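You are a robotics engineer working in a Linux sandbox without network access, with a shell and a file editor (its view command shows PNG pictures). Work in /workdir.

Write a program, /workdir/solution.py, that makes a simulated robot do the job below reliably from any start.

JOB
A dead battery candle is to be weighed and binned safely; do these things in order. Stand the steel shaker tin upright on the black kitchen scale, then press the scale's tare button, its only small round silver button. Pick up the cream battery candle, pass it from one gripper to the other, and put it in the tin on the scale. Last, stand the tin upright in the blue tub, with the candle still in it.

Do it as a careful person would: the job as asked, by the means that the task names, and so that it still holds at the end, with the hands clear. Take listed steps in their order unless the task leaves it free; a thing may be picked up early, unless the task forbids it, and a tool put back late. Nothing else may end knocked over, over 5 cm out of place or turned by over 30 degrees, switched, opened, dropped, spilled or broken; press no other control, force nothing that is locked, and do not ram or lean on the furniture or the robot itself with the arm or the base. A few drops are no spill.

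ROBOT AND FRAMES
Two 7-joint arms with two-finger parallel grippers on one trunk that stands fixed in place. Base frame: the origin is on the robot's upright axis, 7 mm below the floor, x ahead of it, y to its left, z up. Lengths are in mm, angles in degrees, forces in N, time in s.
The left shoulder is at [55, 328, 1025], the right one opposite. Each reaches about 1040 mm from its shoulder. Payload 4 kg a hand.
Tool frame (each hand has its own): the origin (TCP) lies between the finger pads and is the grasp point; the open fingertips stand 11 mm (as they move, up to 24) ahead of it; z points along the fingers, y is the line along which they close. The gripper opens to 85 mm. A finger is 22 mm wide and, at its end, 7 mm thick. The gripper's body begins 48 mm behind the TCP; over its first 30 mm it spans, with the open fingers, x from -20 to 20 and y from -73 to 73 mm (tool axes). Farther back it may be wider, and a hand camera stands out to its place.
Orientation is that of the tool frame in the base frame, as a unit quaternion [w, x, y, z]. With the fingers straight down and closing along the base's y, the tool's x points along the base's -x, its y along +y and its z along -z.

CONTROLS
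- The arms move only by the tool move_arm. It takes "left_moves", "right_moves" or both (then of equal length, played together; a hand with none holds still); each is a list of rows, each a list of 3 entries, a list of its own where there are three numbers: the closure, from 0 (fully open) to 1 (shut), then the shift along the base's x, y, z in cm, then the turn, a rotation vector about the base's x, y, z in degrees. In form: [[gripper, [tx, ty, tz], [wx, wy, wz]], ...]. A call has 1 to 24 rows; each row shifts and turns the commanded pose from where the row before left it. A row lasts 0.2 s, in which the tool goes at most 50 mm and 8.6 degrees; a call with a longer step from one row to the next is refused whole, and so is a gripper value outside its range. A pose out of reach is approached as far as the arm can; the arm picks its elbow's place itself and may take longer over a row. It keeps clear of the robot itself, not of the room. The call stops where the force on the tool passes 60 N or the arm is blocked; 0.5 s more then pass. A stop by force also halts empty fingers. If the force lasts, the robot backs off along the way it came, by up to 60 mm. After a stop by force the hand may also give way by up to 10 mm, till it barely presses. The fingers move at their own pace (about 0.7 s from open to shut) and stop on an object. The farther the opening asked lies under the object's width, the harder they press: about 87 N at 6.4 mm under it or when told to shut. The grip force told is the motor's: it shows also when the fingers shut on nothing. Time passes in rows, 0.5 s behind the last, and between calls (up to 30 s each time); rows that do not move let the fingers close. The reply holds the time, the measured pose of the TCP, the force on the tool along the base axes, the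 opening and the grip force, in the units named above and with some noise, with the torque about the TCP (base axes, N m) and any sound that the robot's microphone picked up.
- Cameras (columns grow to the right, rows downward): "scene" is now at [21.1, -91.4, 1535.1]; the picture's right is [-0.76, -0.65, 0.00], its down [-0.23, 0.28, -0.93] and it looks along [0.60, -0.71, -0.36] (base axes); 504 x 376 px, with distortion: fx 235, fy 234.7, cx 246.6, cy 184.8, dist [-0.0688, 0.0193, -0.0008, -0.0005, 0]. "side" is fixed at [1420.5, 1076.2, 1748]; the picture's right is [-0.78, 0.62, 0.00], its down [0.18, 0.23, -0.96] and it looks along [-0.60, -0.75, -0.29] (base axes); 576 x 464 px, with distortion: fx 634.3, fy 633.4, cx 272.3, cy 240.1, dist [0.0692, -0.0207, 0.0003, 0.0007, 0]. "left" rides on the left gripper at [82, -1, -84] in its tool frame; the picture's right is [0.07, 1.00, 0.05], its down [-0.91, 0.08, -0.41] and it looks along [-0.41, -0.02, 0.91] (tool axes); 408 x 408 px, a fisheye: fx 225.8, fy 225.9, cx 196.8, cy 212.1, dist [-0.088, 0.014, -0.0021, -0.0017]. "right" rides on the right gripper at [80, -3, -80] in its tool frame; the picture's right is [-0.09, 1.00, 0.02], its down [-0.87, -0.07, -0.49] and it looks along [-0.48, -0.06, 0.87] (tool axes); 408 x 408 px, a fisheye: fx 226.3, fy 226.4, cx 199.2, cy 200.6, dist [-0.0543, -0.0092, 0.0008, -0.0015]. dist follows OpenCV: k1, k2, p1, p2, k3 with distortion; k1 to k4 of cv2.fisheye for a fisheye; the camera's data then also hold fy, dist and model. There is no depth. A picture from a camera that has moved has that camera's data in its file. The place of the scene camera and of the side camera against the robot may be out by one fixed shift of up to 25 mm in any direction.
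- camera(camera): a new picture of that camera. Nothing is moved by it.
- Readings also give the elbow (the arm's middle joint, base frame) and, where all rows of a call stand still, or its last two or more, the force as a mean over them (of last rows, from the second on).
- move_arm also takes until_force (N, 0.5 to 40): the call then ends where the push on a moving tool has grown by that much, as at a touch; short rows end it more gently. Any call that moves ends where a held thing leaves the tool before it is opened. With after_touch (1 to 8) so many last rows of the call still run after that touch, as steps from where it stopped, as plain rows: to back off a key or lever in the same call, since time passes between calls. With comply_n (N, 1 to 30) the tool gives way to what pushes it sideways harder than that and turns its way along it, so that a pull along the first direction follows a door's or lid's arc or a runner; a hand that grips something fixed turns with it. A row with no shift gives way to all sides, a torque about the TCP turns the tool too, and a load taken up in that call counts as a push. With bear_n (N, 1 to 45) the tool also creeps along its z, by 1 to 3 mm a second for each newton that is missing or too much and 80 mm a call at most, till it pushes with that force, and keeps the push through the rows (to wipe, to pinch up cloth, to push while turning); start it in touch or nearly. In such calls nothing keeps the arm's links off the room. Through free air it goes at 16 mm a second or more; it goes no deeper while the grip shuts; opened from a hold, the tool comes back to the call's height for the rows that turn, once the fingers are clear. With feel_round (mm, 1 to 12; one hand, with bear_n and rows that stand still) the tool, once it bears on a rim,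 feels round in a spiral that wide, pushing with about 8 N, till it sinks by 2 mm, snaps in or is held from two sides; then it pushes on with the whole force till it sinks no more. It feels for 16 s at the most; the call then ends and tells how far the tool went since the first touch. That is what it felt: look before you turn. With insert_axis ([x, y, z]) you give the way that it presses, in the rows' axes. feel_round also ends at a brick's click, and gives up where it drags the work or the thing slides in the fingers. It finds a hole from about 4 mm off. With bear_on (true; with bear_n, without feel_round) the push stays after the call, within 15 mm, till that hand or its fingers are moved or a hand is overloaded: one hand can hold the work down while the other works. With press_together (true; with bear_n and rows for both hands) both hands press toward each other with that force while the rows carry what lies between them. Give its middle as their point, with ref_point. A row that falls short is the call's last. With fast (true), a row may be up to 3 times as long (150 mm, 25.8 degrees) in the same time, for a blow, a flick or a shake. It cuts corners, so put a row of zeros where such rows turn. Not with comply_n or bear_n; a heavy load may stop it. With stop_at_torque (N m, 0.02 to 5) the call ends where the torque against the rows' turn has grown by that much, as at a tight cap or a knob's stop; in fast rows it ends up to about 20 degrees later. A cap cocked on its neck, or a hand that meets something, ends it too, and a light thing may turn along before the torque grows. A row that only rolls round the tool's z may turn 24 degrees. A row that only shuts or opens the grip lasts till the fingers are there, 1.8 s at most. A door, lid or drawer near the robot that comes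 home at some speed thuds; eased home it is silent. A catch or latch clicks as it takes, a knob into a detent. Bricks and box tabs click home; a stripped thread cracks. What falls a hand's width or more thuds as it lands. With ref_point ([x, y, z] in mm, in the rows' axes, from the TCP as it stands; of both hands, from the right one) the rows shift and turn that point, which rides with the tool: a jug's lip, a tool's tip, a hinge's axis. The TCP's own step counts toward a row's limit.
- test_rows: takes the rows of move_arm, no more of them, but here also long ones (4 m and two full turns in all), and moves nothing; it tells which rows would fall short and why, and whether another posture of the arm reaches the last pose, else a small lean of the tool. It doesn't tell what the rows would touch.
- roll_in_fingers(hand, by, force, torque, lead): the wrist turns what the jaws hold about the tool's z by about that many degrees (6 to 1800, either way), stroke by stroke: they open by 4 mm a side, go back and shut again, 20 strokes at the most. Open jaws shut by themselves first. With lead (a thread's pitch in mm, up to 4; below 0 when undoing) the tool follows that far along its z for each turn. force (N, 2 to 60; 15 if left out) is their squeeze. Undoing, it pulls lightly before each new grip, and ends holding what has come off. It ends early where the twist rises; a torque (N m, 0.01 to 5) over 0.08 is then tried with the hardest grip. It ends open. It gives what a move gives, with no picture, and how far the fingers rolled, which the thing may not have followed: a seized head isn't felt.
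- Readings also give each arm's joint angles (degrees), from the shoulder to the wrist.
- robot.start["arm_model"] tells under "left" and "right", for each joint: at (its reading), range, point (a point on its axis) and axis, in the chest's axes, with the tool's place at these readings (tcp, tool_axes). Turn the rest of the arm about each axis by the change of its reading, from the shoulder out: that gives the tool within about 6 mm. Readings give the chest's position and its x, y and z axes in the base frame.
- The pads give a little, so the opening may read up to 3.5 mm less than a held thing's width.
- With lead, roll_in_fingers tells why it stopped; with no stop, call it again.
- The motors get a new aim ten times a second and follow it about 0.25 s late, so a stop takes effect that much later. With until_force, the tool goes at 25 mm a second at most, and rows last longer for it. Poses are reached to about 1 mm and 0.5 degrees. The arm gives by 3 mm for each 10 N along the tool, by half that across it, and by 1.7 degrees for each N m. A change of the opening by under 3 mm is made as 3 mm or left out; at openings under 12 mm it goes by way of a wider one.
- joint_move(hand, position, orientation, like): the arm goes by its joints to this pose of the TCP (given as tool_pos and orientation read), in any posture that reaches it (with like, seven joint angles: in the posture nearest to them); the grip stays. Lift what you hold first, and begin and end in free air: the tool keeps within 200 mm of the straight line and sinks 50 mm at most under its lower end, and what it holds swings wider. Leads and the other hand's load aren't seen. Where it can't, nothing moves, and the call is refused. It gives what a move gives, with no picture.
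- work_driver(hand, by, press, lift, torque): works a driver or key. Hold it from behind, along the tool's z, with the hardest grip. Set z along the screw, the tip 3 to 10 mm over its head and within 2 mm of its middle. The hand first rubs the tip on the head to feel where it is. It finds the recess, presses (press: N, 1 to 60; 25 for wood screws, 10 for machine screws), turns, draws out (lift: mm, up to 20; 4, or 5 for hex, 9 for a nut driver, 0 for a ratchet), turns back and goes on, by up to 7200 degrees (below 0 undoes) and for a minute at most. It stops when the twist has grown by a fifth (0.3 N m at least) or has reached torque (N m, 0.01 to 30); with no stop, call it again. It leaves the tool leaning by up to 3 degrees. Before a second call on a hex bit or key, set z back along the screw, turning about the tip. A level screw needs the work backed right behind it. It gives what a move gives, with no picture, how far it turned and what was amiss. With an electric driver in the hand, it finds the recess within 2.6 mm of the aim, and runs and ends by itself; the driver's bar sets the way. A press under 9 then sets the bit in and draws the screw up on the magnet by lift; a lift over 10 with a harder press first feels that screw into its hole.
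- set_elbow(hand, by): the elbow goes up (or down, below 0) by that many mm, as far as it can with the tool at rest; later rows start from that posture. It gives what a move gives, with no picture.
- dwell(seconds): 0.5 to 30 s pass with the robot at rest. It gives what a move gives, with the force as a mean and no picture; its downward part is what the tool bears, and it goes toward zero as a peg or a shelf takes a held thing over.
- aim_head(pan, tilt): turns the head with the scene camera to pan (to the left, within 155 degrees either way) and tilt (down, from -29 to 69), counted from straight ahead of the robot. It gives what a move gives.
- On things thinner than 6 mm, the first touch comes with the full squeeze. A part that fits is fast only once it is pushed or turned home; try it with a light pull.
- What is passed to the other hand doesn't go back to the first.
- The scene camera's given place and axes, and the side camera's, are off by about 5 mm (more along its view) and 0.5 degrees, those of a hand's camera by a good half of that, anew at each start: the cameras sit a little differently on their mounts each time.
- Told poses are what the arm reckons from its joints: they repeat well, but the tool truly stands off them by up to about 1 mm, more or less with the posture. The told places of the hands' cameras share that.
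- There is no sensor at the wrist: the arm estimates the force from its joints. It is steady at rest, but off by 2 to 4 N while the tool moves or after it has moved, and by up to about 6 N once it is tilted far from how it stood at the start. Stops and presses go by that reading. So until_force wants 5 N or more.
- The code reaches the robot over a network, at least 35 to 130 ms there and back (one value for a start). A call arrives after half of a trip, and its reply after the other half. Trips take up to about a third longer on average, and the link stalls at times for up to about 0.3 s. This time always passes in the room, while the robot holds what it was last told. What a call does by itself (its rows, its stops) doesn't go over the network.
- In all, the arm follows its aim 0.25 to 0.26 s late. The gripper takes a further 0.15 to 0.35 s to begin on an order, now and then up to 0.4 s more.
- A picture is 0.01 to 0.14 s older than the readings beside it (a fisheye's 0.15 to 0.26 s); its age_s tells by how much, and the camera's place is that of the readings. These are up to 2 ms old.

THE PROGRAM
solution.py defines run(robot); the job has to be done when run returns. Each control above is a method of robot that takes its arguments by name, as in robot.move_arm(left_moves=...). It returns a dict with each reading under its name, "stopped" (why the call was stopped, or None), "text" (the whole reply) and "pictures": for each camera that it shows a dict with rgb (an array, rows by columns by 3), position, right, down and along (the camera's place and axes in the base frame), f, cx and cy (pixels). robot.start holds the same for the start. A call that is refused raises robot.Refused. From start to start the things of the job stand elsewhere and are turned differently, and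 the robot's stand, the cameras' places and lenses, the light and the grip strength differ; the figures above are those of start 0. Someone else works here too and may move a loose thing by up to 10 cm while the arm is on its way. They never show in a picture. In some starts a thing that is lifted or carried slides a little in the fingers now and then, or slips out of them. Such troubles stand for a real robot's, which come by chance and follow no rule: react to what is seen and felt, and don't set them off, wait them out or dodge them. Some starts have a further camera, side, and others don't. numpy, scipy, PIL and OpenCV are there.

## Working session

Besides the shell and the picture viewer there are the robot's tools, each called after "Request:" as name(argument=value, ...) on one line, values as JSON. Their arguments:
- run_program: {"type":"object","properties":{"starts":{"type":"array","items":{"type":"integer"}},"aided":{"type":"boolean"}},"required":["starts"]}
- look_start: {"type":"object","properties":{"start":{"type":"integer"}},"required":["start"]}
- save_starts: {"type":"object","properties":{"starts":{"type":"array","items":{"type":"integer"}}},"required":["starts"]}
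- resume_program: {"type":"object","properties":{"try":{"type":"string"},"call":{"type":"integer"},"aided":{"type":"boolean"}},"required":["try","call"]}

Start 0 reads:
t: 0.0
left_tool_pos: [373.4, 335.1, 1129.6]
left_orientation: [0.0, 0.001, 1.0, 0.0]
left_contact_force: [0.0, 0.0, 0.0]
left_ft_torque: [0.0, 0.0, 0.0]
left_opening: 85.1
left_grasp_force: 0.2
left_joint angles: [-108.8, -20.2, -77.9, 89.8, -19.8, 94.3, -149.8]
left_elbow: [99.0, 183.0, 1416.9]
right_tool_pos: [373.5, -335.4, 1130.0]
right_orientation: [0.001, 0.001, 1.0, 0.0]
right_contact_force: [0.0, 0.0, 0.0]
right_ft_torque: [0.0, 0.0, 0.0]
right_opening: 85.1
right_grasp_force: 0.1
right_joint angles: [112.5, -37.2, 63.6, 92.7, 33.9, 103.3, 134.3]
right_elbow: [163.9, -557.0, 1363.8]
chest position: [-0.0, 0.1, 1024.8]
chest axes: [[1.0, 0.0, 0.0], [0.0, 1.0, 0.0], [0.0, 0.0, 1.0]]
head pan, tilt: [-49.8, 21.3]
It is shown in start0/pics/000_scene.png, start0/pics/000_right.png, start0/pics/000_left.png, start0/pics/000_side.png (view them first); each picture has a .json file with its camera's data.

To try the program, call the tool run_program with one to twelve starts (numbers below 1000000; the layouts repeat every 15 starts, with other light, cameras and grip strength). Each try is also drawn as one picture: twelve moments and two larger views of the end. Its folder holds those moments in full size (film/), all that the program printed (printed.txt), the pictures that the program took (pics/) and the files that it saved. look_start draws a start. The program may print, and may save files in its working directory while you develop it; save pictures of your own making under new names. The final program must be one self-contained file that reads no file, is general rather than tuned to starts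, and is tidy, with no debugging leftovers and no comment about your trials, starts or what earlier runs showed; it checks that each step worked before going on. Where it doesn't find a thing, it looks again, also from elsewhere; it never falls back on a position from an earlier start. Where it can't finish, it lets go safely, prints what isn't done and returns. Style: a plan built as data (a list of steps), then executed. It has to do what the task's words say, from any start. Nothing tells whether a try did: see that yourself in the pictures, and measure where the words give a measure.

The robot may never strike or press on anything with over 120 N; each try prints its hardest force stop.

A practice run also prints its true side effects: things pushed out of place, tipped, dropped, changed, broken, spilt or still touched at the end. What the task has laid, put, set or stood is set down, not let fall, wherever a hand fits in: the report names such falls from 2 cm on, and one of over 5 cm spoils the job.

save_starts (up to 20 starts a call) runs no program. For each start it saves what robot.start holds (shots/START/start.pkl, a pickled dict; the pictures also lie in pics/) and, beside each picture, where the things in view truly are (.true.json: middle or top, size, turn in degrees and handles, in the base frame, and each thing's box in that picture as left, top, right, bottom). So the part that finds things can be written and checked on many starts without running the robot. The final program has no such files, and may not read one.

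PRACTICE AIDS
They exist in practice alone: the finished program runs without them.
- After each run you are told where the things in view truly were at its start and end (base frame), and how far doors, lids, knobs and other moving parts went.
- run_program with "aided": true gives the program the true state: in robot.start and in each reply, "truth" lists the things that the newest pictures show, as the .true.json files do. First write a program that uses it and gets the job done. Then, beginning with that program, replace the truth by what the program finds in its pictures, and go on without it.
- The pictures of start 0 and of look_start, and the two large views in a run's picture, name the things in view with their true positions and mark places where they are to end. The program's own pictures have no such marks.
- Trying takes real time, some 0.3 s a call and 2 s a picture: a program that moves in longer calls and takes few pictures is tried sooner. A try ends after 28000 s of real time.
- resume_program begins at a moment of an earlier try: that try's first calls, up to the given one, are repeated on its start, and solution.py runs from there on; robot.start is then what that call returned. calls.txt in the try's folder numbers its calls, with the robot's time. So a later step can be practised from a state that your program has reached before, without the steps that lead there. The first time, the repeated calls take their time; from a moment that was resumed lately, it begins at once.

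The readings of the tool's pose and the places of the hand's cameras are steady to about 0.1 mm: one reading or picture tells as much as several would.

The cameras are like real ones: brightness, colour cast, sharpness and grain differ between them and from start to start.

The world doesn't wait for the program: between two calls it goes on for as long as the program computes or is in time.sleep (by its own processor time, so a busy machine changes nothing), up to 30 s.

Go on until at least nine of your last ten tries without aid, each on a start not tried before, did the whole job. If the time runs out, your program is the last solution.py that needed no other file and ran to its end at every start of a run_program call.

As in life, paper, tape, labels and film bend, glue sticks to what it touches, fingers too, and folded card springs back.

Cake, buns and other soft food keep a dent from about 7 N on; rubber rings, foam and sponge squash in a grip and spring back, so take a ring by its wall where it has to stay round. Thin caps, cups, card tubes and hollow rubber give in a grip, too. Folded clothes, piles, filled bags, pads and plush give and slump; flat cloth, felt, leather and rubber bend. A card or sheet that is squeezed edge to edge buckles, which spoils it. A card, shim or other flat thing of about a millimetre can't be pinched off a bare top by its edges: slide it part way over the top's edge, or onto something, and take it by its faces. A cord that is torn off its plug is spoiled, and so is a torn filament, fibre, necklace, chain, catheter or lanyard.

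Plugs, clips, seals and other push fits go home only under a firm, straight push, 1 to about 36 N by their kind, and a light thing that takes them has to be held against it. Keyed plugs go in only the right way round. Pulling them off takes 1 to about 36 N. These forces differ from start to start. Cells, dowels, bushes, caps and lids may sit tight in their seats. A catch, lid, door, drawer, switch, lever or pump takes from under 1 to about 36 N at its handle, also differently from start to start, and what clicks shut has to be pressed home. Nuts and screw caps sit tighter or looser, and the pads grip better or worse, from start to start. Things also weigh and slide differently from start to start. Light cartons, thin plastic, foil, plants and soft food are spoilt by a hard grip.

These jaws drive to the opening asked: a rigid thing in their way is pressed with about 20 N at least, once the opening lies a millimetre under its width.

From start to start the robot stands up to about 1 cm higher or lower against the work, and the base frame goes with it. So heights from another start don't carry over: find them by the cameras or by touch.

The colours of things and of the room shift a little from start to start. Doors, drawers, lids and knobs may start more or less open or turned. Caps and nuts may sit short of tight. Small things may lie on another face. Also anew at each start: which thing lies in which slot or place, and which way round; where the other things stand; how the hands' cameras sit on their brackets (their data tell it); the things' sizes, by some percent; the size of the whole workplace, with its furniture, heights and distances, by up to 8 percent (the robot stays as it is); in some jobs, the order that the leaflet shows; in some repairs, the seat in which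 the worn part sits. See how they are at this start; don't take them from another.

```bash
cd /workdir && ls -laR . | head -50 && cat start0/pics/*.json; nproc; free -g; python3 -V; pip list 2>/dev/null
```

```text
.:
total 16
drwxr-xr-x  4 agent agent 4096 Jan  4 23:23 .
drwxr-xr-x 22 root  root  4096 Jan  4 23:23 ..
drwxr-xr-x  2 agent agent 4096 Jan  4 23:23 pics
drwxr-xr-x  3 agent agent 4096 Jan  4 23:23 start0

./pics:
total 8
drwxr-xr-x 2 agent agent 4096 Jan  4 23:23 .
drwxr-xr-x 4 agent agent 4096 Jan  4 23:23 ..

./start0:
total 12
drwxr-xr-x 3 agent agent 4096 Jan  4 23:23 .
drwxr-xr-x 4 agent agent 4096 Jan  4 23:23 ..
drwxr-xr-x 2 agent agent 4096 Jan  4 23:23 pics

./start0/pics:
total 1140
drwxr-xr-x 2 agent agent   4096 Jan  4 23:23 .
drwxr-xr-x 3 agent agent   4096 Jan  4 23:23 ..
-rw-r--r-- 1 agent agent    273 Jan  1  1970 000_left.json
-rw-r--r-- 1 agent agent 219197 Jan  1  1970 000_left.png
-rw-r--r-- 1 agent agent    276 Jan  1  1970 000_right.json
-rw-r--r-- 1 agent agent 194279 Jan  1  1970 000_right.png
-rw-r--r-- 1 agent agent    273 Jan  1  1970 000_scene.json
-rw-r--r-- 1 agent agent 290314 Jan  1  1970 000_scene.png
-rw-r--r-- 1 agent agent    275 Jan  1  1970 000_side.json
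-rw-r--r-- 1 agent agent 433013 Jan  1  1970 000_side.png
{"position": [291.0, 334.6, 1214.2], "right": [-0.0677, 0.9964, -0.0509], "down": [0.908, 0.0827, 0.4108], "along": [0.4135, -0.0184, -0.9103], "f": 225.8, "cx": 196.8, "cy": 212.1, "fy": 225.9, "dist": [-0.088, 0.014, -0.0021, -0.0017], "model": "fisheye", "age_s": 0.193}{"position": [293.1, -338.4, 1209.6], "right": [0.0877, 0.996, -0.0174], "down": [0.8712, -0.0682, 0.4861], "along": [0.4829, -0.0578, -0.8737], "f": 226.3, "cx": 199.2, "cy": 200.6, "fy": 226.4, "dist": [-0.0543, -0.0092, 0.0008, -0.0015], "model": "fisheye", "age_s": 0.188}{"position": [21.1, -91.4, 1535.1], "right": [-0.764, -0.6452, 0.0], "down": [-0.234, 0.2771, -0.9319], "along": [0.6013, -0.712, -0.3627], "f": 235.0, "cx": 246.6, "cy": 184.8, "fy": 234.7, "dist": [-0.0688, 0.0193, -0.0008, -0.0005, 0], "model": "radial", "age_s": 0.041}{"position": [1420.5, 1076.2, 1748.0], "right": [-0.7813, 0.6242, 0.0], "down": [0.1832, 0.2293, -0.956], "along": [-0.5967, -0.7469, -0.2935], "f": 634.3, "cx": 272.3, "cy": 240.1, "fy": 633.4, "dist": [0.0692, -0.0207, 0.0003, 0.0007, 0], "model": "radial", "age_s": 0.096}2
               total        used        free      shared  buff/cache   available
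Mem:               3           0           3           0           0           3
Swap:              0           0           0
Python 3.13.15
```

View /workdir/start0/pics/000_scene.png

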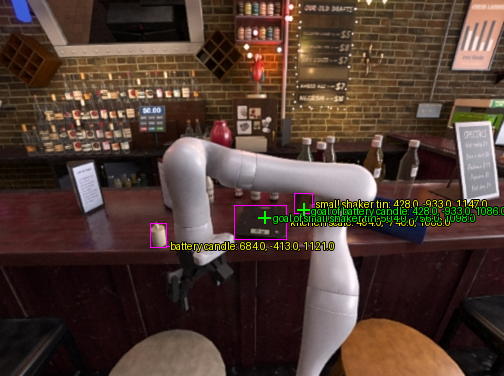

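View /workdir/start0/pics/000_right.png

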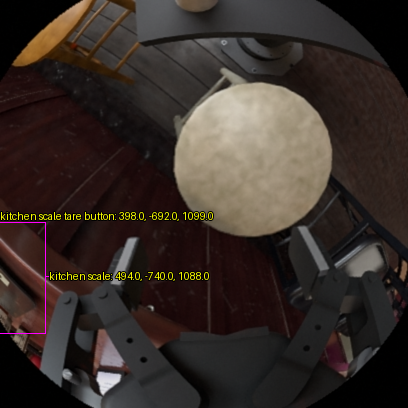

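View /workdir/start0/pics/000_left.png

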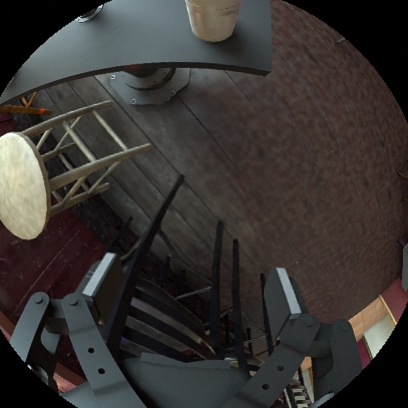

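View /workdir/start0/pics/000_side.png

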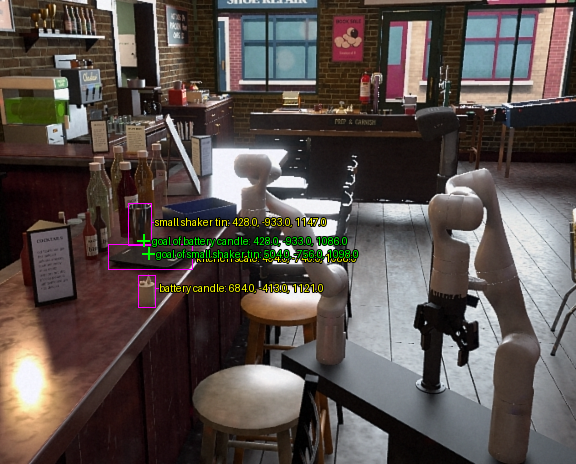

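Request:
save_starts(starts=[0,1,2,3,4,5,6,7,8,9,10,11,12,13,14,15,16,17,18,19])

```text
shots/0: start.pkl, pics/000_scene.true.json, pics/000_right.true.json, pics/000_left.true.json, pics/000_side.true.json
shots/1: start.pkl, pics/000_scene.true.json, pics/000_right.true.json, pics/000_left.true.json, pics/000_side.true.json
shots/2: start.pkl, pics/000_scene.true.json, pics/000_right.true.json, pics/000_left.true.json, pics/000_side.true.json
shots/3: start.pkl, pics/000_scene.true.json, pics/000_right.true.json, pics/000_left.true.json, pics/000_side.true.json
shots/4: start.pkl, pics/000_scene.true.json, pics/000_right.true.json, pics/000_left.true.json, pics/000_side.true.json
shots/5: start.pkl, pics/000_scene.true.json, pics/000_right.true.json, pics/000_left.true.json, pics/000_side.true.json
shots/6: start.pkl, pics/000_scene.true.json, pics/000_right.true.json, pics/000_left.true.json, pics/000_side.true.json
shots/7: start.pkl, pics/000_scene.true.json, pics/000_right.true.json, pics/000_left.true.json, pics/000_side.true.json
shots/8: start.pkl, pics/000_scene.true.json, pics/000_right.true.json, pics/000_left.true.json, pics/000_side.true.json
shots/9: start.pkl, pics/000_scene.true.json, pics/000_right.true.json, pics/000_left.true.json, pics/000_side.true.json
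shots/10: start.pkl, pics/000_scene.true.json, pics/000_right.true.json, pics/000_left.true.json, pics/000_side.true.json
shots/11: start.pkl, pics/000_scene.true.json, pics/000_right.true.json, pics/000_left.true.json, pics/000_side.true.json
shots/12: start.pkl, pics/000_scene.true.json, pics/000_right.true.json, pics/000_left.true.json, pics/000_side.true.json
shots/13: start.pkl, pics/000_scene.true.json, pics/000_right.true.json, pics/000_left.true.json, pics/000_side.true.json
shots/14: start.pkl, pics/000_scene.true.json, pics/000_right.true.json, pics/000_left.true.json, pics/000_side.true.json
shots/15: start.pkl, pics/000_scene.true.json, pics/000_right.true.json, pics/000_left.true.json, pics/000_side.true.json
shots/16: start.pkl, pics/000_scene.true.json, pics/000_right.true.json, pics/000_left.true.json, pics/000_side.true.json
shots/17: start.pkl, pics/000_scene.true.json, pics/000_right.true.json, pics/000_left.true.json, pics/000_side.true.json
shots/18: start.pkl, pics/000_scene.true.json, pics/000_right.true.json, pics/000_left.true.json, pics/000_side.true.json
shots/19: start.pkl, pics/000_scene.true.json, pics/000_right.true.json, pics/000_left.true.json, pics/000_side.true.json
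```

```bash
cd /workdir && ls shots/0/pics; for f in shots/0/pics/*.true.json; do echo $f; cat $f; echo; done; python3 -c "
import pickle
s=pickle.load(open('shots/0/start.pkl','rb'))
for k,v in s.items():
    if k=='pictures':
        for c,p in v.items(): print(c,{a:(b if a!='rgb' else b.shape) for a,b in p.items()})
    else: print(k,':',v)
import cv2,scipy,numpy;print(cv2.__version__,scipy.__version__,numpy.__version__)
"; python3 -c "import torch"; python3 -c "import sklearn"; python3 -c "import matplotlib"; which gcc g++ cc; ls $(python3 -c "import numpy,os;print(os.path.dirname(os.path.dirname(numpy.__file__)))")
```

```text
000_left.json
000_left.png
000_left.true.json
000_right.json
000_right.png
000_right.true.json
000_scene.json
000_scene.png
000_scene.true.json
000_side.json
000_side.png
000_side.true.json
shots/0/pics/000_left.true.json
{"time_s": 0.0, "things": [{"name": "small shaker tin", "centre": [428.0, -933.0, 1147.0], "size": [82.0, 82.0, 137.0], "yaw": 160.0, "tilt": 0, "foot_top_z": [1079.0, 1216.0]}, {"name": "kitchen scale pan", "top": [504.0, -756.0, 1098.0], "size": [153.0, 147.0], "yaw": -149.0}, {"name": "kitchen scale tare button", "centre": [398.0, -692.0, 1099.0], "handles": [[398.0, -692.0, 1100.0]], "moves": "slides", "axis": [0.0, 0.0, -1.0], "now": -0.0, "shut_open": [0.0, 2.0]}, {"name": "battery candle", "centre": [684.0, -413.0, 1121.0], "size": [44.0, 44.0, 84.0], "yaw": 61.0, "tilt": 0, "foot_top_z": [1079.0, 1163.0]}, {"name": "kitchen scale", "centre": [494.0, -740.0, 1088.0], "size": [179.0, 231.0, 19.0], "yaw": -149.0, "tilt": 0, "foot_top_z": [1079.0, 1098.0]}]}
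shots/0/pics/000_right.true.json
{"time_s": 0.0, "things": [{"name": "small shaker tin", "centre": [428.0, -933.0, 1147.0], "size": [82.0, 82.0, 137.0], "yaw": 160.0, "tilt": 0, "foot_top_z": [1079.0, 1216.0]}, {"name": "kitchen scale pan", "top": [504.0, -756.0, 1098.0], "size": [153.0, 147.0], "yaw": -149.0}, {"name": "kitchen scale tare button", "centre": [398.0, -692.0, 1099.0], "handles": [[398.0, -692.0, 1100.0]], "moves": "slides", "axis": [0.0, 0.0, -1.0], "now": -0.0, "shut_open": [0.0, 2.0], "box": [-30, 236, -22, 249]}, {"name": "battery candle", "centre": [684.0, -413.0, 1121.0], "size": [44.0, 44.0, 84.0], "yaw": 61.0, "tilt": 0, "foot_top_z": [1079.0, 1163.0]}, {"name": "kitchen scale", "centre": [494.0, -740.0, 1088.0], "size": [179.0, 231.0, 19.0], "yaw": -149.0, "tilt": 0, "foot_top_z": [1079.0, 1098.0], "box": [-34, 222, 45, 333]}]}
shots/0/pics/000_scene.true.json
{"time_s": 0.0, "things": [{"name": "small shaker tin", "centre": [428.0, -933.0, 1147.0], "size": [82.0, 82.0, 137.0], "yaw": 160.0, "tilt": 0, "foot_top_z": [1079.0, 1216.0], "box": [294, 193, 312, 213]}, {"name": "kitchen scale pan", "top": [504.0, -756.0, 1098.0], "size": [153.0, 147.0], "yaw": -149.0}, {"name": "kitchen scale tare button", "centre": [398.0, -692.0, 1099.0], "handles": [[398.0, -692.0, 1100.0]], "moves": "slides", "axis": [0.0, 0.0, -1.0], "now": -0.0, "shut_open": [0.0, 2.0]}, {"name": "battery candle", "centre": [684.0, -413.0, 1121.0], "size": [44.0, 44.0, 84.0], "yaw": 61.0, "tilt": 0, "foot_top_z": [1079.0, 1163.0], "box": [150, 223, 166, 247]}, {"name": "kitchen scale", "centre": [494.0, -740.0, 1088.0], "size": [179.0, 231.0, 19.0], "yaw": -149.0, "tilt": 0, "foot_top_z": [1079.0, 1098.0], "box": [234, 205, 286, 239]}]}
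shots/0/pics/000_side.true.json
{"time_s": 0.0, "things": [{"name": "small shaker tin", "centre": [428.0, -933.0, 1147.0], "size": [82.0, 82.0, 137.0], "yaw": 160.0, "tilt": 0, "foot_top_z": [1079.0, 1216.0], "box": [128, 203, 151, 245]}, {"name": "kitchen scale pan", "top": [504.0, -756.0, 1098.0], "size": [153.0, 147.0], "yaw": -149.0}, {"name": "kitchen scale tare button", "centre": [398.0, -692.0, 1099.0], "handles": [[398.0, -692.0, 1100.0]], "moves": "slides", "axis": [0.0, 0.0, -1.0], "now": -0.0, "shut_open": [0.0, 2.0]}, {"name": "battery candle", "centre": [684.0, -413.0, 1121.0], "size": [44.0, 44.0, 84.0], "yaw": 61.0, "tilt": 0, "foot_top_z": [1079.0, 1163.0], "box": [138, 275, 155, 307]}, {"name": "kitchen scale", "centre": [494.0, -740.0, 1088.0], "size": [179.0, 231.0, 19.0], "yaw": -149.0, "tilt": 0, "foot_top_z": [1079.0, 1098.0], "box": [108, 244, 192, 269]}]}
stopped : None
text : t: 0.0
left_tool_pos: [373.4, 335.1, 1129.6]
left_orientation: [0.0, 0.001, 1.0, 0.0]
left_contact_force: [0.0, 0.0, 0.0]
left_ft_torque: [0.0, 0.0, 0.0]
left_opening: 85.1
left_grasp_force: 0.2
left_joint angles: [-108.8, -20.2, -77.9, 89.8, -19.8, 94.3, -149.8]
left_elbow: [99.0, 183.0, 1416.9]
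right_tool_pos: [373.5, -335.4, 1130.0]
right_orientation: [0.001, 0.001, 1.0, 0.0]
right_contact_force: [0.0, 0.0, 0.0]
right_ft_torque: [0.0, 0.0, 0.0]
right_opening: 85.1
right_grasp_force: 0.1
right_joint angles: [112.5, -37.2, 63.6, 92.7, 33.9, 103.3, 134.3]
right_elbow: [163.9, -557.0, 1363.8]
chest position: [-0.0, 0.1, 1024.8]
chest axes: [[1.0, 0.0, 0.0], [0.0, 1.0, 0.0], [0.0, 0.0, 1.0]]
head pan, tilt: [-49.8, 21.3]
t : 0.0
left_tool_pos : [373.4, 335.1, 1129.6]
left_orientation : [0.0, 0.001, 1.0, 0.0]
left_contact_force : [0.0, 0.0, 0.0]
left_ft_torque : [0.0, 0.0, 0.0]
left_opening : 85.1
left_grasp_force : 0.2
left_joint angles : [-108.8, -20.2, -77.9, 89.8, -19.8, 94.3, -149.8]
left_elbow : [99.0, 183.0, 1416.9]
right_tool_pos : [373.5, -335.4, 1130.0]
right_orientation : [0.001, 0.001, 1.0, 0.0]
right_contact_force : [0.0, 0.0, 0.0]
right_ft_torque : [0.0, 0.0, 0.0]
right_opening : 85.1
right_grasp_force : 0.1
right_joint angles : [112.5, -37.2, 63.6, 92.7, 33.9, 103.3, 134.3]
right_elbow : [163.9, -557.0, 1363.8]
chest position : [-0.0, 0.1, 1024.8]
chest axes : [[1.0, 0.0, 0.0], [0.0, 1.0, 0.0], [0.0, 0.0, 1.0]]
head pan, tilt : [-49.8, 21.3]
scene {'position': array([  21.1,  -91.4, 1535.1]), 'right': array([-0.764 , -0.6452,  0.    ]), 'down': array([-0.234 ,  0.2771, -0.9319]), 'along': array([ 0.6013, -0.712 , -0.3627]), 'f': 235.0, 'cx': 246.6, 'cy': 184.8, 'fy': 234.7, 'dist': array([-0.0688,  0.0193, -0.0008, -0.0005,  0.    ]), 'model': 'radial', 'age_s': 0.041, 'rgb': (376, 504, 3)}
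right {'position': array([ 293.1, -338.4, 1209.6]), 'right': array([ 0.0877,  0.996 , -0.0174]), 'down': array([ 0.8712, -0.0682,  0.4861]), 'along': array([ 0.4829, -0.0578, -0.8737]), 'f': 226.3, 'cx': 199.2, 'cy': 200.6, 'fy': 226.4, 'dist': array([-0.0543, -0.0092,  0.0008, -0.0015]), 'model': 'fisheye', 'age_s': 0.188, 'rgb': (408, 408, 3)}
left {'position': array([ 291. ,  334.6, 1214.2]), 'right': array([-0.0677,  0.9964, -0.0509]), 'down': array([0.908 , 0.0827, 0.4108]), 'along': array([ 0.4135, -0.0184, -0.9103]), 'f': 225.8, 'cx': 196.8, 'cy': 212.1, 'fy': 225.9, 'dist': array([-0.088 ,  0.014 , -0.0021, -0.0017]), 'model': 'fisheye', 'age_s': 0.193, 'rgb': (408, 408, 3)}
side {'position': array([1420.5, 1076.2, 1748. ]), 'right': array([-0.7813,  0.6242,  0.    ]), 'down': array([ 0.1832,  0.2293, -0.956 ]), 'along': array([-0.5967, -0.7469, -0.2935]), 'f': 634.3, 'cx': 272.3, 'cy': 240.1, 'fy': 633.4, 'dist': array([ 0.0692, -0.0207,  0.0003,  0.0007,  0.    ]), 'model': 'radial', 'age_s': 0.096, 'rgb': (464, 576, 3)}
arm_model : {'left': {'at': [-108.78, -20.24, -77.88, 89.82, -19.84, 94.29, -149.83], 'range': [[-175.0, 175.0], [-126.0, 126.0], [-175.0, 175.0], [2.0, 145.0], [-175.0, 175.0], [-117.0, 117.0], [-175.0, 175.0]], 'point': [[60.0, 330.0, -128.4], [54.9, 328.3, 0.0], [72.3, 257.3, 197.4], [98.9, 183.3, 392.6], [281.8, 282.5, 406.2], [373.3, 335.3, 414.2], [373.5, 335.2, 246.8]], 'axis': [[0.0, 0.0, -1.0], [-0.9468, -0.3219, 0.0], [0.1113, -0.3275, 0.9383], [-0.494, 0.801, 0.3382], [0.8626, 0.5002, 0.0755], [-0.5016, 0.8651, -0.0003], [0.0007, 0.0001, -1.0]], 'slides': [False, False, False, False, False, False, False], 'tcp': [373.6, 335.2, 104.7], 'tool_axes': [[-1.0, 0.0012, -0.0007], [0.0012, 1.0, 0.0001], [0.0007, 0.0001, -1.0]]}, 'right': {'at':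 [112.46, -37.15, 63.59, 92.72, 33.9, 103.27, 134.34], 'range': [[-175.0, 175.0], [-126.0, 126.0], [-175.0, 175.0], [2.0, 145.0], [-175.0, 175.0], [-117.0, 117.0], [-175.0, 175.0]], 'point': [[60.0, -330.0, -128.4], [65.0, -327.9, 0.0], [119.4, -442.9, 167.7], [163.6, -557.2, 338.8], [301.1, -409.1, 390.3], [373.0, -335.3, 414.7], [373.3, -335.3, 247.3]], 'axis': [[0.0, 0.0, 1.0], [-0.9241, -0.3821, 0.0], [-0.2308, 0.5581, -0.797], [-0.6838, 0.4897, 0.5409], [-0.6805, -0.6955, -0.2306], [-0.7144, 0.6997, -0.0021], [-0.0022, 0.0007, 1.0]], 'slides': [False, False, False, False, False, False, False], 'tcp': [373.6, -335.5, 105.2], 'tool_axes': [[-1.0, 0.0011, -0.0022], [0.0011, 1.0, -0.0007], [0.0022, -0.0007, -1.0]]}}
4.12.0 1.16.1 2.3.5
OpenGL
PIL
__pycache__
absl
absl_py-2.2.2.dist-info
etils
etils-1.12.0.dist-info
fsspec
fsspec-2024.12.0.dist-info
glfw
glfw-2.10.0.dist-info
importlib_resources
importlib_resources-6.4.4.dist-info
mujoco
mujoco-3.10.0.dist-info
mujoco.libs
numpy
numpy-2.3.5.dist-info
numpy.libs
pillow-12.3.0.dist-info
pillow.libs
pyopengl-3.1.10.dist-info
scipy
scipy-1.16.1.dist-info
scipy.libs
typing_extensions-4.15.0.dist-info
typing_extensions.py
zipp
zipp-3.21.0.dist-infoTraceback (most recent call last):
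  File "<string>", line 1, in <module>
    import torch
ModuleNotFoundError: No module named 'torch'
Traceback (most recent call last):
  File "<string>", line 1, in <module>
    import sklearn
ModuleNotFoundError: No module named 'sklearn'
Traceback (most recent call last):
  File "<string>", line 1, in <module>
    import matplotlib
ModuleNotFoundError: No module named 'matplotlib'
which: no gcc in (/usr/local/sbin:/usr/local/bin:/usr/sbin:/usr/bin:/sbin:/bin)
which: no g++ in (/usr/local/sbin:/usr/local/bin:/usr/sbin:/usr/bin:/sbin:/bin)
which: no cc in (/usr/local/sbin:/usr/local/bin:/usr/sbin:/usr/bin:/sbin:/bin)
```

```bash
cd /workdir && mkdir -p dev v && cat > dev/summ.py <<'E'
import pickle,json,glob,sys,numpy as np
for i in map(int,sys.argv[1:]):
    s=pickle.load(open(f'shots/{i}/start.pkl','rb'))
    T={}
    for f in glob.glob(f'shots/{i}/pics/*.true.json'):
        for t in json.load(open(f))['things']: T[t['name']]=t
    print(i,'head',s['head pan, tilt'],'L',s['left_tool_pos'],'R',s['right_tool_pos'],s['chest position'],list(s['pictures']), s['right_joint angles'])
    for n,t in T.items():
        print('   ',n,t.get('centre',t.get('top')),t.get('size'),t.get('yaw'),t.get('tilt'),t.get('foot_top_z'))
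E
python3 dev/summ.py $(seq 0 19)
python3 -c "
from PIL import Image
for k in range(0,15,6):
    im=Image.new('RGB',(504*3,376*2))
    for j in range(6):
        im.paste(Image.open(f'shots/{k+j}/pics/000_scene.png'),((j%3)*504,(j//3)*376))
    im.save(f'v/sc{k}.png')
"
```

```text
0 head [-49.8, 21.3] L [373.4, 335.1, 1129.6] R [373.5, -335.4, 1130.0] [-0.0, 0.1, 1024.8] ['scene', 'right', 'left', 'side'] [112.5, -37.2, 63.6, 92.7, 33.9, 103.3, 134.3]
    small shaker tin [428.0, -933.0, 1147.0] [82.0, 82.0, 137.0] 160.0 0 [1079.0, 1216.0]
    kitchen scale pan [504.0, -756.0, 1098.0] [153.0, 147.0] -149.0 None None
    kitchen scale tare button [398.0, -692.0, 1099.0] None None None None
    battery candle [684.0, -413.0, 1121.0] [44.0, 44.0, 84.0] 61.0 0 [1079.0, 1163.0]
    kitchen scale [494.0, -740.0, 1088.0] [179.0, 231.0, 19.0] -149.0 0 [1079.0, 1098.0]
1 head [-3.7, 37.5] L [374.1, 335.0, 1129.0] R [297.8, -230.0, 1281.0] [0.1, 0.1, 1024.9] ['scene', 'right', 'left', 'side'] [31.3, -3.2, 7.8, 65.5, 0.5, 117.4, 156.8]
    small shaker tin [877.0, -306.0, 1030.0] [74.0, 74.0, 123.0] 170.0 0 [968.0, 1092.0]
    kitchen scale pan [988.0, -86.0, 985.0] [138.0, 132.0] -95.0 None None
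    kitchen scale tare button [885.0, -129.0, 986.0] None None None None
    battery candle [919.0, 327.0, 1006.0] [40.0, 40.0, 76.0] 43.0 0 [968.0, 1044.0]
    blue tub [950.0, -588.0, 972.0] [140.0, 216.0] 117.0 None None
2 head [-22.0, 29.0] L [373.6, 335.1, 1129.4] R [374.1, -335.8, 1129.1] [-0.0, 0.1, 1024.9] ['scene', 'right', 'left', 'side'] [112.5, -37.2, 63.7, 92.8, 33.9, 103.2, 134.3]
    small shaker tin [781.0, -393.0, 1105.0] [80.0, 80.0, 134.0] 142.0 0 [1038.0, 1172.0]
    kitchen scale pan [855.0, -195.0, 1056.0] [150.0, 144.0] -70.0 None None
    kitchen scale tare button [774.0, -284.0, 1057.0] None None None None
    battery candle [773.0, -2.0, 1079.0] [43.0, 43.0, 82.0] -61.0 0 [1038.0, 1120.0]
3 head [-12.4, 21.3] L [373.3, 335.0, 1128.8] R [373.8, -335.4, 1129.1] [0.1, 0.1, 1024.9] ['scene', 'right', 'left', 'side'] [79.7, 20.9, 111.0, 92.9, -19.6, 94.6, -149.0]
    small shaker tin [795.0, -448.0, 1165.0] [83.0, 83.0, 139.0] 165.0 0 [1096.0, 1235.0]
    kitchen scale pan [872.0, -248.0, 1115.0] [156.0, 150.0] -107.0 None None
    kitchen scale tare button [749.0, -273.0, 1116.0] None None None None
    battery candle [880.0, 174.0, 1138.0] [45.0, 45.0, 85.0] 93.0 0 [1096.0, 1181.0]
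4 head [-14.2, 19.3] L [367.6, 80.4, 1249.2] R [294.7, -235.3, 1276.9] [-0.0, -0.0, 1024.7] ['scene', 'right', 'left', 'side'] [88.0, -9.5, 51.1, 68.3, 8.3, 117.4, 146.5]
    small shaker tin [929.0, -260.0, 998.0] [72.0, 72.0, 121.0] 36.0 0 [938.0, 1058.0]
    kitchen scale pan [898.0, -67.0, 954.0] [135.0, 130.0] -83.0 None None
    kitchen scale tare button [809.0, -129.0, 955.0] None None None None
    battery candle [929.0, 107.0, 975.0] [39.0, 39.0, 74.0] 104.0 0 [938.0, 1012.0]
    blue tub [894.0, -395.0, 941.0] [137.0, 211.0] -92.0 None None
5 head [-16.5, 40.4] L [373.1, 48.2, 1252.8] R [317.8, -332.0, 1253.4] [-0.0, -0.1, 1024.8] ['scene', 'right', 'left', 'side'] [90.1, -19.3, 57.0, 73.8, 18.0, 115.9, 153.4]
    small shaker tin [808.0, -386.0, 1002.0] [72.0, 72.0, 120.0] -29.0 0 [942.0, 1062.0]
    kitchen scale pan [848.0, -182.0, 959.0] [135.0, 129.0] -96.0 None None
    kitchen scale tare button [747.0, -222.0, 960.0] None None None None
    battery candle [941.0, 63.0, 979.0] [39.0, 39.0, 74.0] -87.0 0 [942.0, 1016.0]
6 head [-8.4, 18.0] L [373.7, 335.5, 1129.2] R [373.6, -335.6, 1129.1] [-0.0, 0.1, 1024.9] ['scene', 'right', 'left', 'side'] [79.7, 20.9, 111.0, 92.9, -19.5, 94.6, -149.0]
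    small shaker tin [911.0, -362.0, 1153.0] [83.0, 83.0, 139.0] -53.0 0 [1083.0, 1222.0]
    kitchen scale pan [993.0, -100.0, 1103.0] [156.0, 149.0] -100.0 None None
    kitchen scale tare button [873.0, -138.0, 1104.0] None None None None
    battery candle [950.0, 386.0, 1126.0] [45.0, 45.0, 85.0] -92.0 0 [1083.0, 1169.0]
    blue tub [930.0, -603.0, 1088.0] [158.0, 243.0] 9.0 None None
7 head [-14.6, 25.2] L [372.8, 51.3, 1257.8] R [276.4, -254.7, 1258.2] [-0.0, -0.0, 1024.8] ['scene', 'right', 'left', 'side'] [74.4, -12.8, 38.0, 75.3, 8.6, 114.7, 146.5]
    small shaker tin [837.0, -399.0, 1007.0] [72.0, 72.0, 120.0] 99.0 0 [947.0, 1067.0]
    kitchen scale pan [812.0, -231.0, 964.0] [135.0, 129.0] -97.0 None None
    kitchen scale tare button [710.0, -269.0, 965.0] None None None None
    battery candle [790.0, 140.0, 984.0] [39.0, 39.0, 74.0] -130.0 0 [947.0, 1021.0]
8 head [-10.7, 21.9] L [373.4, 335.5, 1129.2] R [373.4, -335.2, 1129.4] [0.1, -0.0, 1024.7] ['scene', 'right', 'left', 'side'] [112.5, -37.3, 63.6, 92.8, 33.9, 103.2, 134.4]
    small shaker tin [784.0, -309.0, 1121.0] [81.0, 81.0, 135.0] -68.0 0 [1053.0, 1189.0]
    kitchen scale pan [904.0, -94.0, 1072.0] [152.0, 145.0] -92.0 None None
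    kitchen scale tare button [794.0, -146.0, 1073.0] None None None None
    battery candle [953.0, 258.0, 1095.0] [44.0, 44.0, 83.0] -116.0 0 [1053.0, 1136.0]
9 head [-52.2, 21.8] L [373.5, 335.5, 1129.3] R [173.8, -655.4, 1129.5] [-0.1, -0.0, 1024.7] ['scene', 'right', 'left', 'side'] [-41.2, 3.7, 32.5, 87.8, -2.1, 88.9, -106.3]
    small shaker tin [303.0, -799.0, 1169.0] [84.0, 84.0, 140.0] -148.0 0 [1099.0, 1239.0]
    kitchen scale pan [530.0, -754.0, 1118.0] [157.0, 151.0] -150.0 None None
    battery candle [750.0, -468.0, 1142.0] [45.0, 45.0, 86.0] 0.0 0 [1099.0, 1185.0]
    kitchen scale [520.0, -737.0, 1108.0] [183.0, 237.0, 19.0] -150.0 0 [1099.0, 1118.0]
    blue tub [181.0, -1039.0, 1136.0] [172.0, 258.0, 75.0] -158.0 0 [1099.0, 1174.0]
10 head [-16.2, 24.4] L [373.5, 335.3, 1129.4] R [360.4, -405.6, 1282.3] [-0.2, -0.3, 1024.8] ['scene', 'right', 'left', 'side'] [113.1, -4.8, 123.1, 59.4, -175.4, -117.5, 12.2]
    small shaker tin [811.0, -414.0, 1031.0] [73.0, 73.0, 123.0] -41.0 0 [970.0, 1093.0]
    kitchen scale pan [836.0, -200.0, 987.0] [138.0, 132.0] -97.0 None None
    battery candle [730.0, 82.0, 1008.0] [40.0, 40.0, 75.0] -147.0 0 [970.0, 1045.0]
    blue tub [777.0, -785.0, 974.0] [139.0, 215.0] -7.0 None None
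11 head [-10.4, 31.8] L [373.4, 335.5, 1129.6] R [293.7, -235.7, 1266.9] [-0.2, -0.1, 1024.7] ['scene', 'right', 'left', 'side'] [89.0, -10.8, 50.2, 71.0, 9.3, 115.7, 144.6]
    small shaker tin [832.0, -435.0, 1015.0] [73.0, 73.0, 122.0] 73.0 0 [954.0, 1076.0]
    kitchen scale pan [859.0, -219.0, 970.0] [137.0, 131.0] -83.0 None None
    kitchen scale tare button [769.0, -282.0, 971.0] None None None None
    battery candle [860.0, 142.0, 991.0] [39.0, 39.0, 75.0] 143.0 0 [954.0, 1029.0]
12 head [-8.4, 12.4] L [373.2, 335.4, 1129.0] R [373.9, -335.5, 1129.4] [0.1, 0.1, 1024.8] ['scene', 'right', 'left', 'side'] [115.0, -40.0, 61.6, 92.7, 36.0, 105.5, 130.8]
    small shaker tin [901.0, -417.0, 1141.0] [82.0, 82.0, 137.0] 164.0 0 [1073.0, 1209.0]
    kitchen scale pan [890.0, -248.0, 1092.0] [153.0, 147.0] -76.0 None None
    kitchen scale tare button [799.0, -331.0, 1093.0] None None None None
    battery candle [878.0, 96.0, 1115.0] [44.0, 44.0, 84.0] 86.0 0 [1073.0, 1157.0]
    blue tub [870.0, -768.0, 1077.0] [155.0, 239.0] 157.0 None None
13 head [-0.4, 26.2] L [373.5, 43.4, 1243.4] R [323.9, -190.5, 1243.3] [0.0, -0.1, 1024.8] ['scene', 'right', 'left', 'side'] [34.4, 0.3, 6.9, 69.8, 0.0, 110.0, 152.5]
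    small shaker tin [827.0, -275.0, 992.0] [72.0, 72.0, 120.0] -144.0 0 [932.0, 1052.0]
    kitchen scale pan [883.0, -71.0, 949.0] [135.0, 129.0] -78.0 None None
    kitchen scale tare button [800.0, -141.0, 950.0] None None None None
    battery candle [865.0, 255.0, 969.0] [39.0, 39.0, 74.0] 79.0 0 [932.0, 1006.0]
    blue tub [867.0, -530.0, 936.0] [136.0, 210.0] -14.0 None None
14 head [-17.1, 25.5] L [373.3, 335.4, 1129.4] R [373.5, -334.8, 1129.4] [-0.0, 0.0, 1024.9] ['scene', 'right', 'left', 'side'] [79.7, 20.9, 111.0, 92.9, -19.6, 94.6, -148.9]
    small shaker tin [877.0, -240.0, 1154.0] [83.0, 83.0, 139.0] 152.0 0 [1085.0, 1224.0]
    kitchen scale pan [928.0, -63.0, 1104.0] [156.0, 149.0] -102.0 None None
    kitchen scale tare button [807.0, -97.0, 1105.0] None None None None
    battery candle [885.0, 132.0, 1128.0] [45.0, 45.0, 85.0] 124.0 0 [1085.0, 1170.0]
15 head [-54.8, 20.6] L [373.7, 335.5, 1129.3] R [498.6, -335.3, 1129.7] [0.1, 0.1, 1025.0] ['scene', 'right', 'left', 'side'] [39.1, 24.9, 66.6, 72.1, -23.0, 96.9, -157.6]
    small shaker tin [428.0, -933.0, 1147.0] [82.0, 82.0, 137.0] 160.0 0 [1079.0, 1216.0]
    kitchen scale pan [504.0, -756.0, 1098.0] [153.0, 147.0] -149.0 None None
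    kitchen scale tare button [398.0, -692.0, 1099.0] None None None None
    battery candle [684.0, -413.0, 1121.0] [44.0, 44.0, 84.0] 61.0 0 [1079.0, 1163.0]
    kitchen scale [494.0, -740.0, 1088.0] [179.0, 231.0, 19.0] -149.0 0 [1079.0, 1098.0]
16 head [-6.5, 31.0] L [374.4, 334.7, 1130.0] R [330.7, -179.1, 1281.5] [-0.0, -0.1, 1024.8] ['scene', 'right', 'left', 'side'] [26.3, 4.2, -2.9, 58.0, 0.2, 117.5, 150.9]
    small shaker tin [877.0, -306.0, 1030.0] [74.0, 74.0, 123.0] 170.0 0 [968.0, 1092.0]
    kitchen scale pan [988.0, -86.0, 985.0] [138.0, 132.0] -95.0 None None
    kitchen scale tare button [885.0, -129.0, 986.0] None None None None
    battery candle [919.0, 327.0, 1006.0] [40.0, 40.0, 76.0] 43.0 0 [968.0, 1044.0]
    blue tub [950.0, -588.0, 972.0] [140.0, 216.0] 117.0 None None
17 head [-19.5, 32.3] L [373.7, 335.4, 1129.4] R [373.5, -335.6, 1129.3] [0.1, -0.1, 1024.7] ['scene', 'right', 'left', 'side'] [-107.7, -17.3, -80.7, 89.8, -17.1, 92.9, -153.6]
    small shaker tin [781.0, -393.0, 1105.0] [80.0, 80.0, 134.0] 142.0 0 [1038.0, 1172.0]
    kitchen scale pan [855.0, -195.0, 1056.0] [150.0, 144.0] -70.0 None None
    kitchen scale tare button [774.0, -284.0, 1057.0] None None None None
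    battery candle [773.0, -2.0, 1079.0] [43.0, 43.0, 82.0] -61.0 0 [1038.0, 1120.0]
    blue tub [807.0, -629.0, 1042.0] [152.0, 234.0] 120.0 None None
18 head [-9.8, 34.1] L [373.5, 335.4, 1129.0] R [373.6, -334.9, 1129.8] [-0.0, -0.1, 1025.0] ['scene', 'right', 'left', 'side'] [115.1, -40.0, 61.4, 92.8, 36.0, 105.6, 130.8]
    small shaker tin [795.0, -448.0, 1165.0] [83.0, 83.0, 139.0] 165.0 0 [1096.0, 1235.0]
    kitchen scale pan [872.0, -248.0, 1115.0] [156.0, 150.0] -107.0 None None
    kitchen scale tare button [749.0, -273.0, 1116.0] None None None None
    battery candle [880.0, 174.0, 1138.0] [45.0, 45.0, 85.0] 93.0 0 [1096.0, 1181.0]
19 head [-18.6, 35.2] L [372.5, 55.4, 1249.2] R [332.4, -176.6, 1248.9] [-0.2, 0.0, 1024.9] ['scene', 'right', 'left', 'side'] [29.5, 2.6, 0.3, 66.2, 0.0, 111.2, 150.7]
    small shaker tin [929.0, -260.0, 998.0] [72.0, 72.0, 121.0] 36.0 0 [938.0, 1058.0]
    kitchen scale pan [898.0, -67.0, 954.0] [135.0, 130.0] -83.0 None None
    kitchen scale tare button [809.0, -129.0, 955.0] None None None None
    battery candle [929.0, 107.0, 975.0] [39.0, 39.0, 74.0] 104.0 0 [938.0, 1012.0]
    blue tub [894.0, -395.0, 941.0] [137.0, 211.0] -92.0 None None
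```

View /workdir/v/sc0.png

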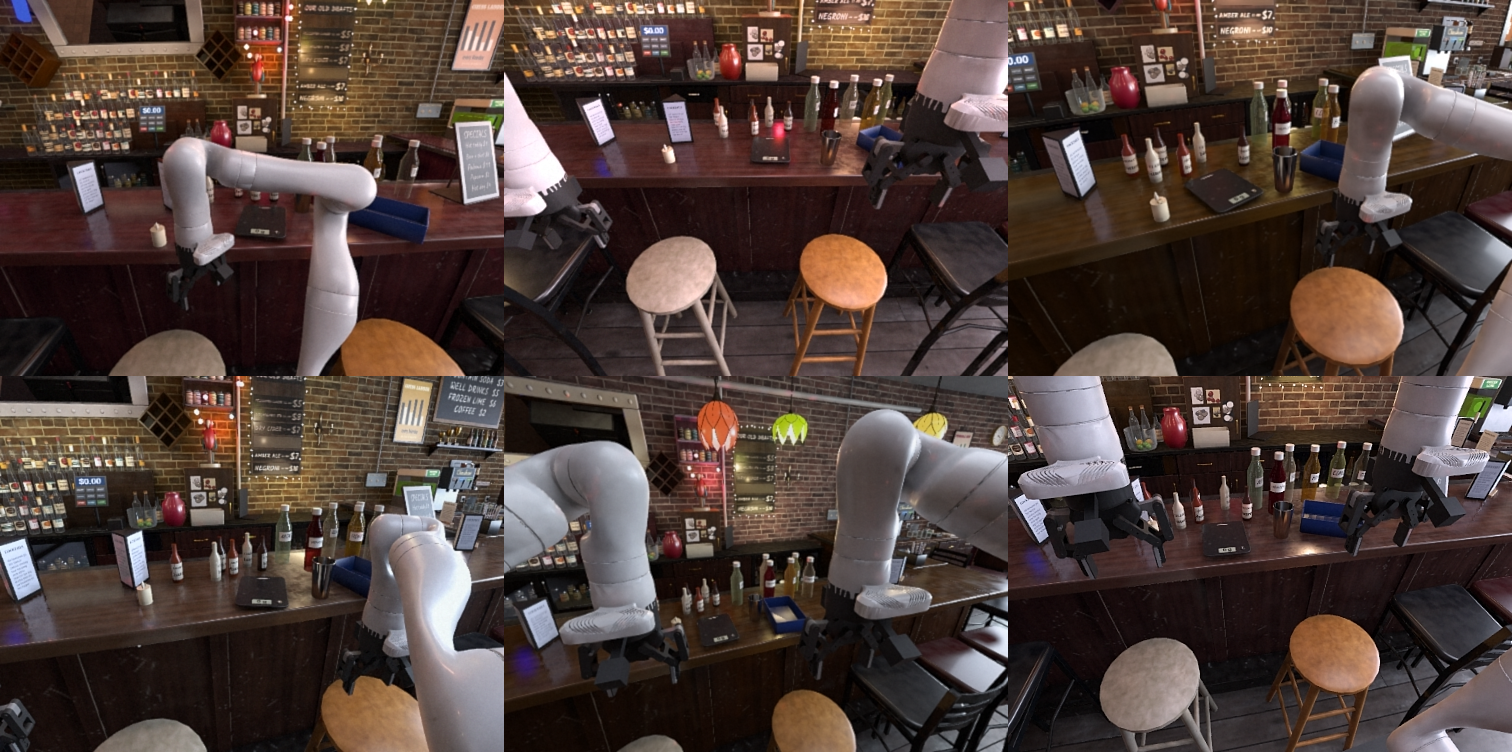

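View /workdir/v/sc6.png

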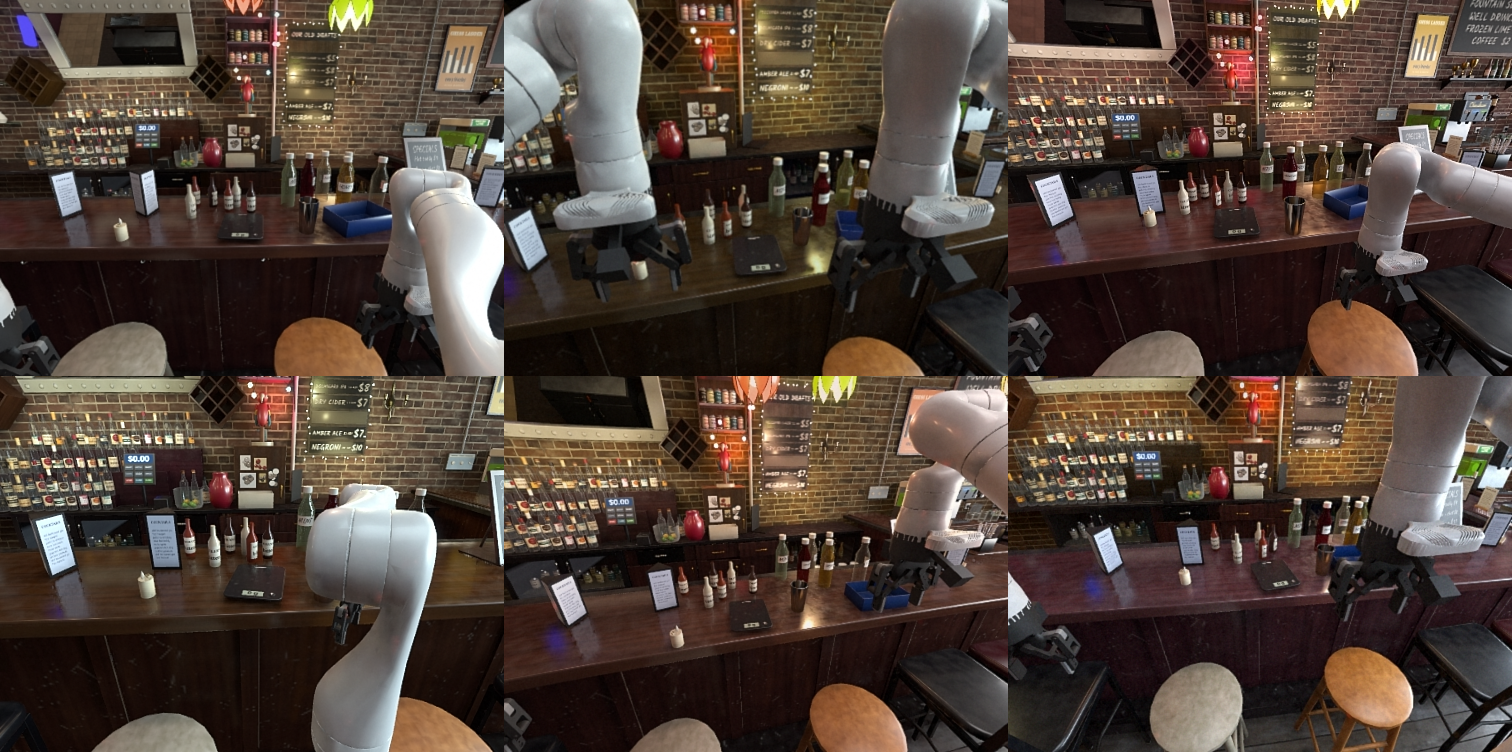

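View /workdir/v/sc12.png

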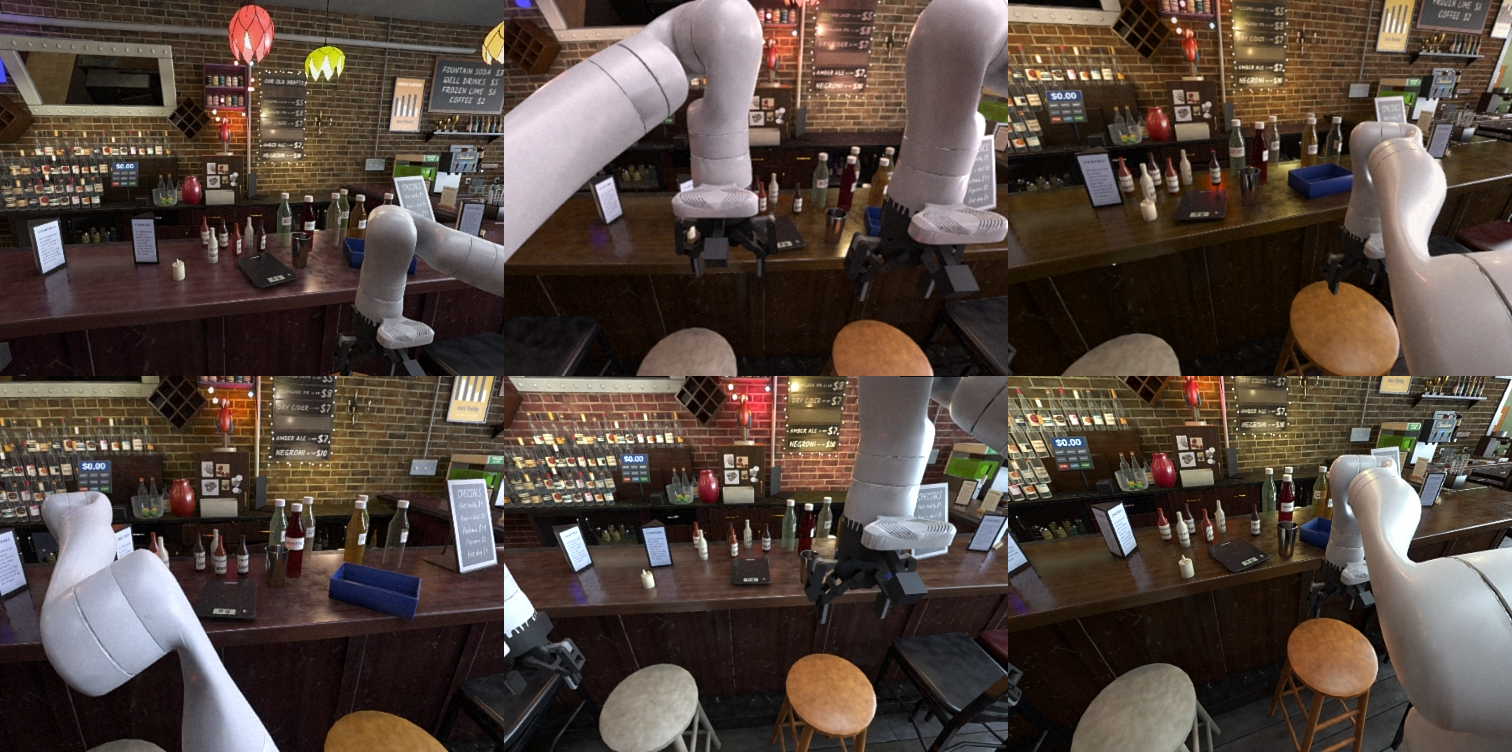

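```bash
cd /workdir && python3 -c "
from PIL import Image
im=Image.new('RGB',(576*3,464*2))
for j,k in enumerate([1,3,4,6,9,14]):
    im.paste(Image.open(f'shots/{k}/pics/000_side.png').resize((576,464)),((j%3)*576,(j//3)*464))
im.save(f'v/side.png')
"; cat shots/6/pics/000_scene.true.json; echo; cat shots/9/pics/000_side.true.json
```

```text
{"time_s": 0.0, "things": [{"name": "small shaker tin", "centre": [911.0, -362.0, 1153.0], "size": [83.0, 83.0, 139.0], "yaw": -53.0, "tilt": 0, "foot_top_z": [1083.0, 1222.0], "box": [298, 196, 319, 235]}, {"name": "kitchen scale pan", "top": [993.0, -100.0, 1103.0], "size": [156.0, 149.0], "yaw": -100.0}, {"name": "kitchen scale tare button", "centre": [873.0, -138.0, 1104.0], "handles": [[873.0, -138.0, 1105.0]], "moves": "slides", "axis": [0.0, 0.0, -1.0], "now": -0.0, "shut_open": [0.0, 2.0]}, {"name": "battery candle", "centre": [950.0, 386.0, 1126.0], "size": [45.0, 45.0, 85.0], "yaw": -92.0, "tilt": 0, "foot_top_z": [1083.0, 1169.0], "box": [113, 218, 128, 242]}, {"name": "blue tub", "top": [930.0, -603.0, 1088.0], "size": [158.0, 243.0], "yaw": 9.0}]}
{"time_s": 0.0, "things": [{"name": "small shaker tin", "centre": [303.0, -799.0, 1169.0], "size": [84.0, 84.0, 140.0], "yaw": -148.0, "tilt": 0, "foot_top_z": [1099.0, 1239.0], "box": [151, 171, 180, 217]}, {"name": "kitchen scale pan", "top": [530.0, -754.0, 1118.0], "size": [157.0, 151.0], "yaw": -150.0}, {"name": "battery candle", "centre": [750.0, -468.0, 1142.0], "size": [45.0, 45.0, 86.0], "yaw": 0.0, "tilt": 0, "foot_top_z": [1099.0, 1185.0], "box": [73, 278, 101, 316]}, {"name": "kitchen scale", "centre": [520.0, -737.0, 1108.0], "size": [183.0, 237.0, 19.0], "yaw": -150.0, "tilt": 0, "foot_top_z": [1099.0, 1118.0], "box": [66, 220, 168, 254]}, {"name": "blue tub",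 "centre": [181.0, -1039.0, 1136.0], "size": [172.0, 258.0, 75.0], "yaw": -158.0, "tilt": 0, "foot_top_z": [1099.0, 1174.0], "box": [114, 161, 198, 197]}]}
```

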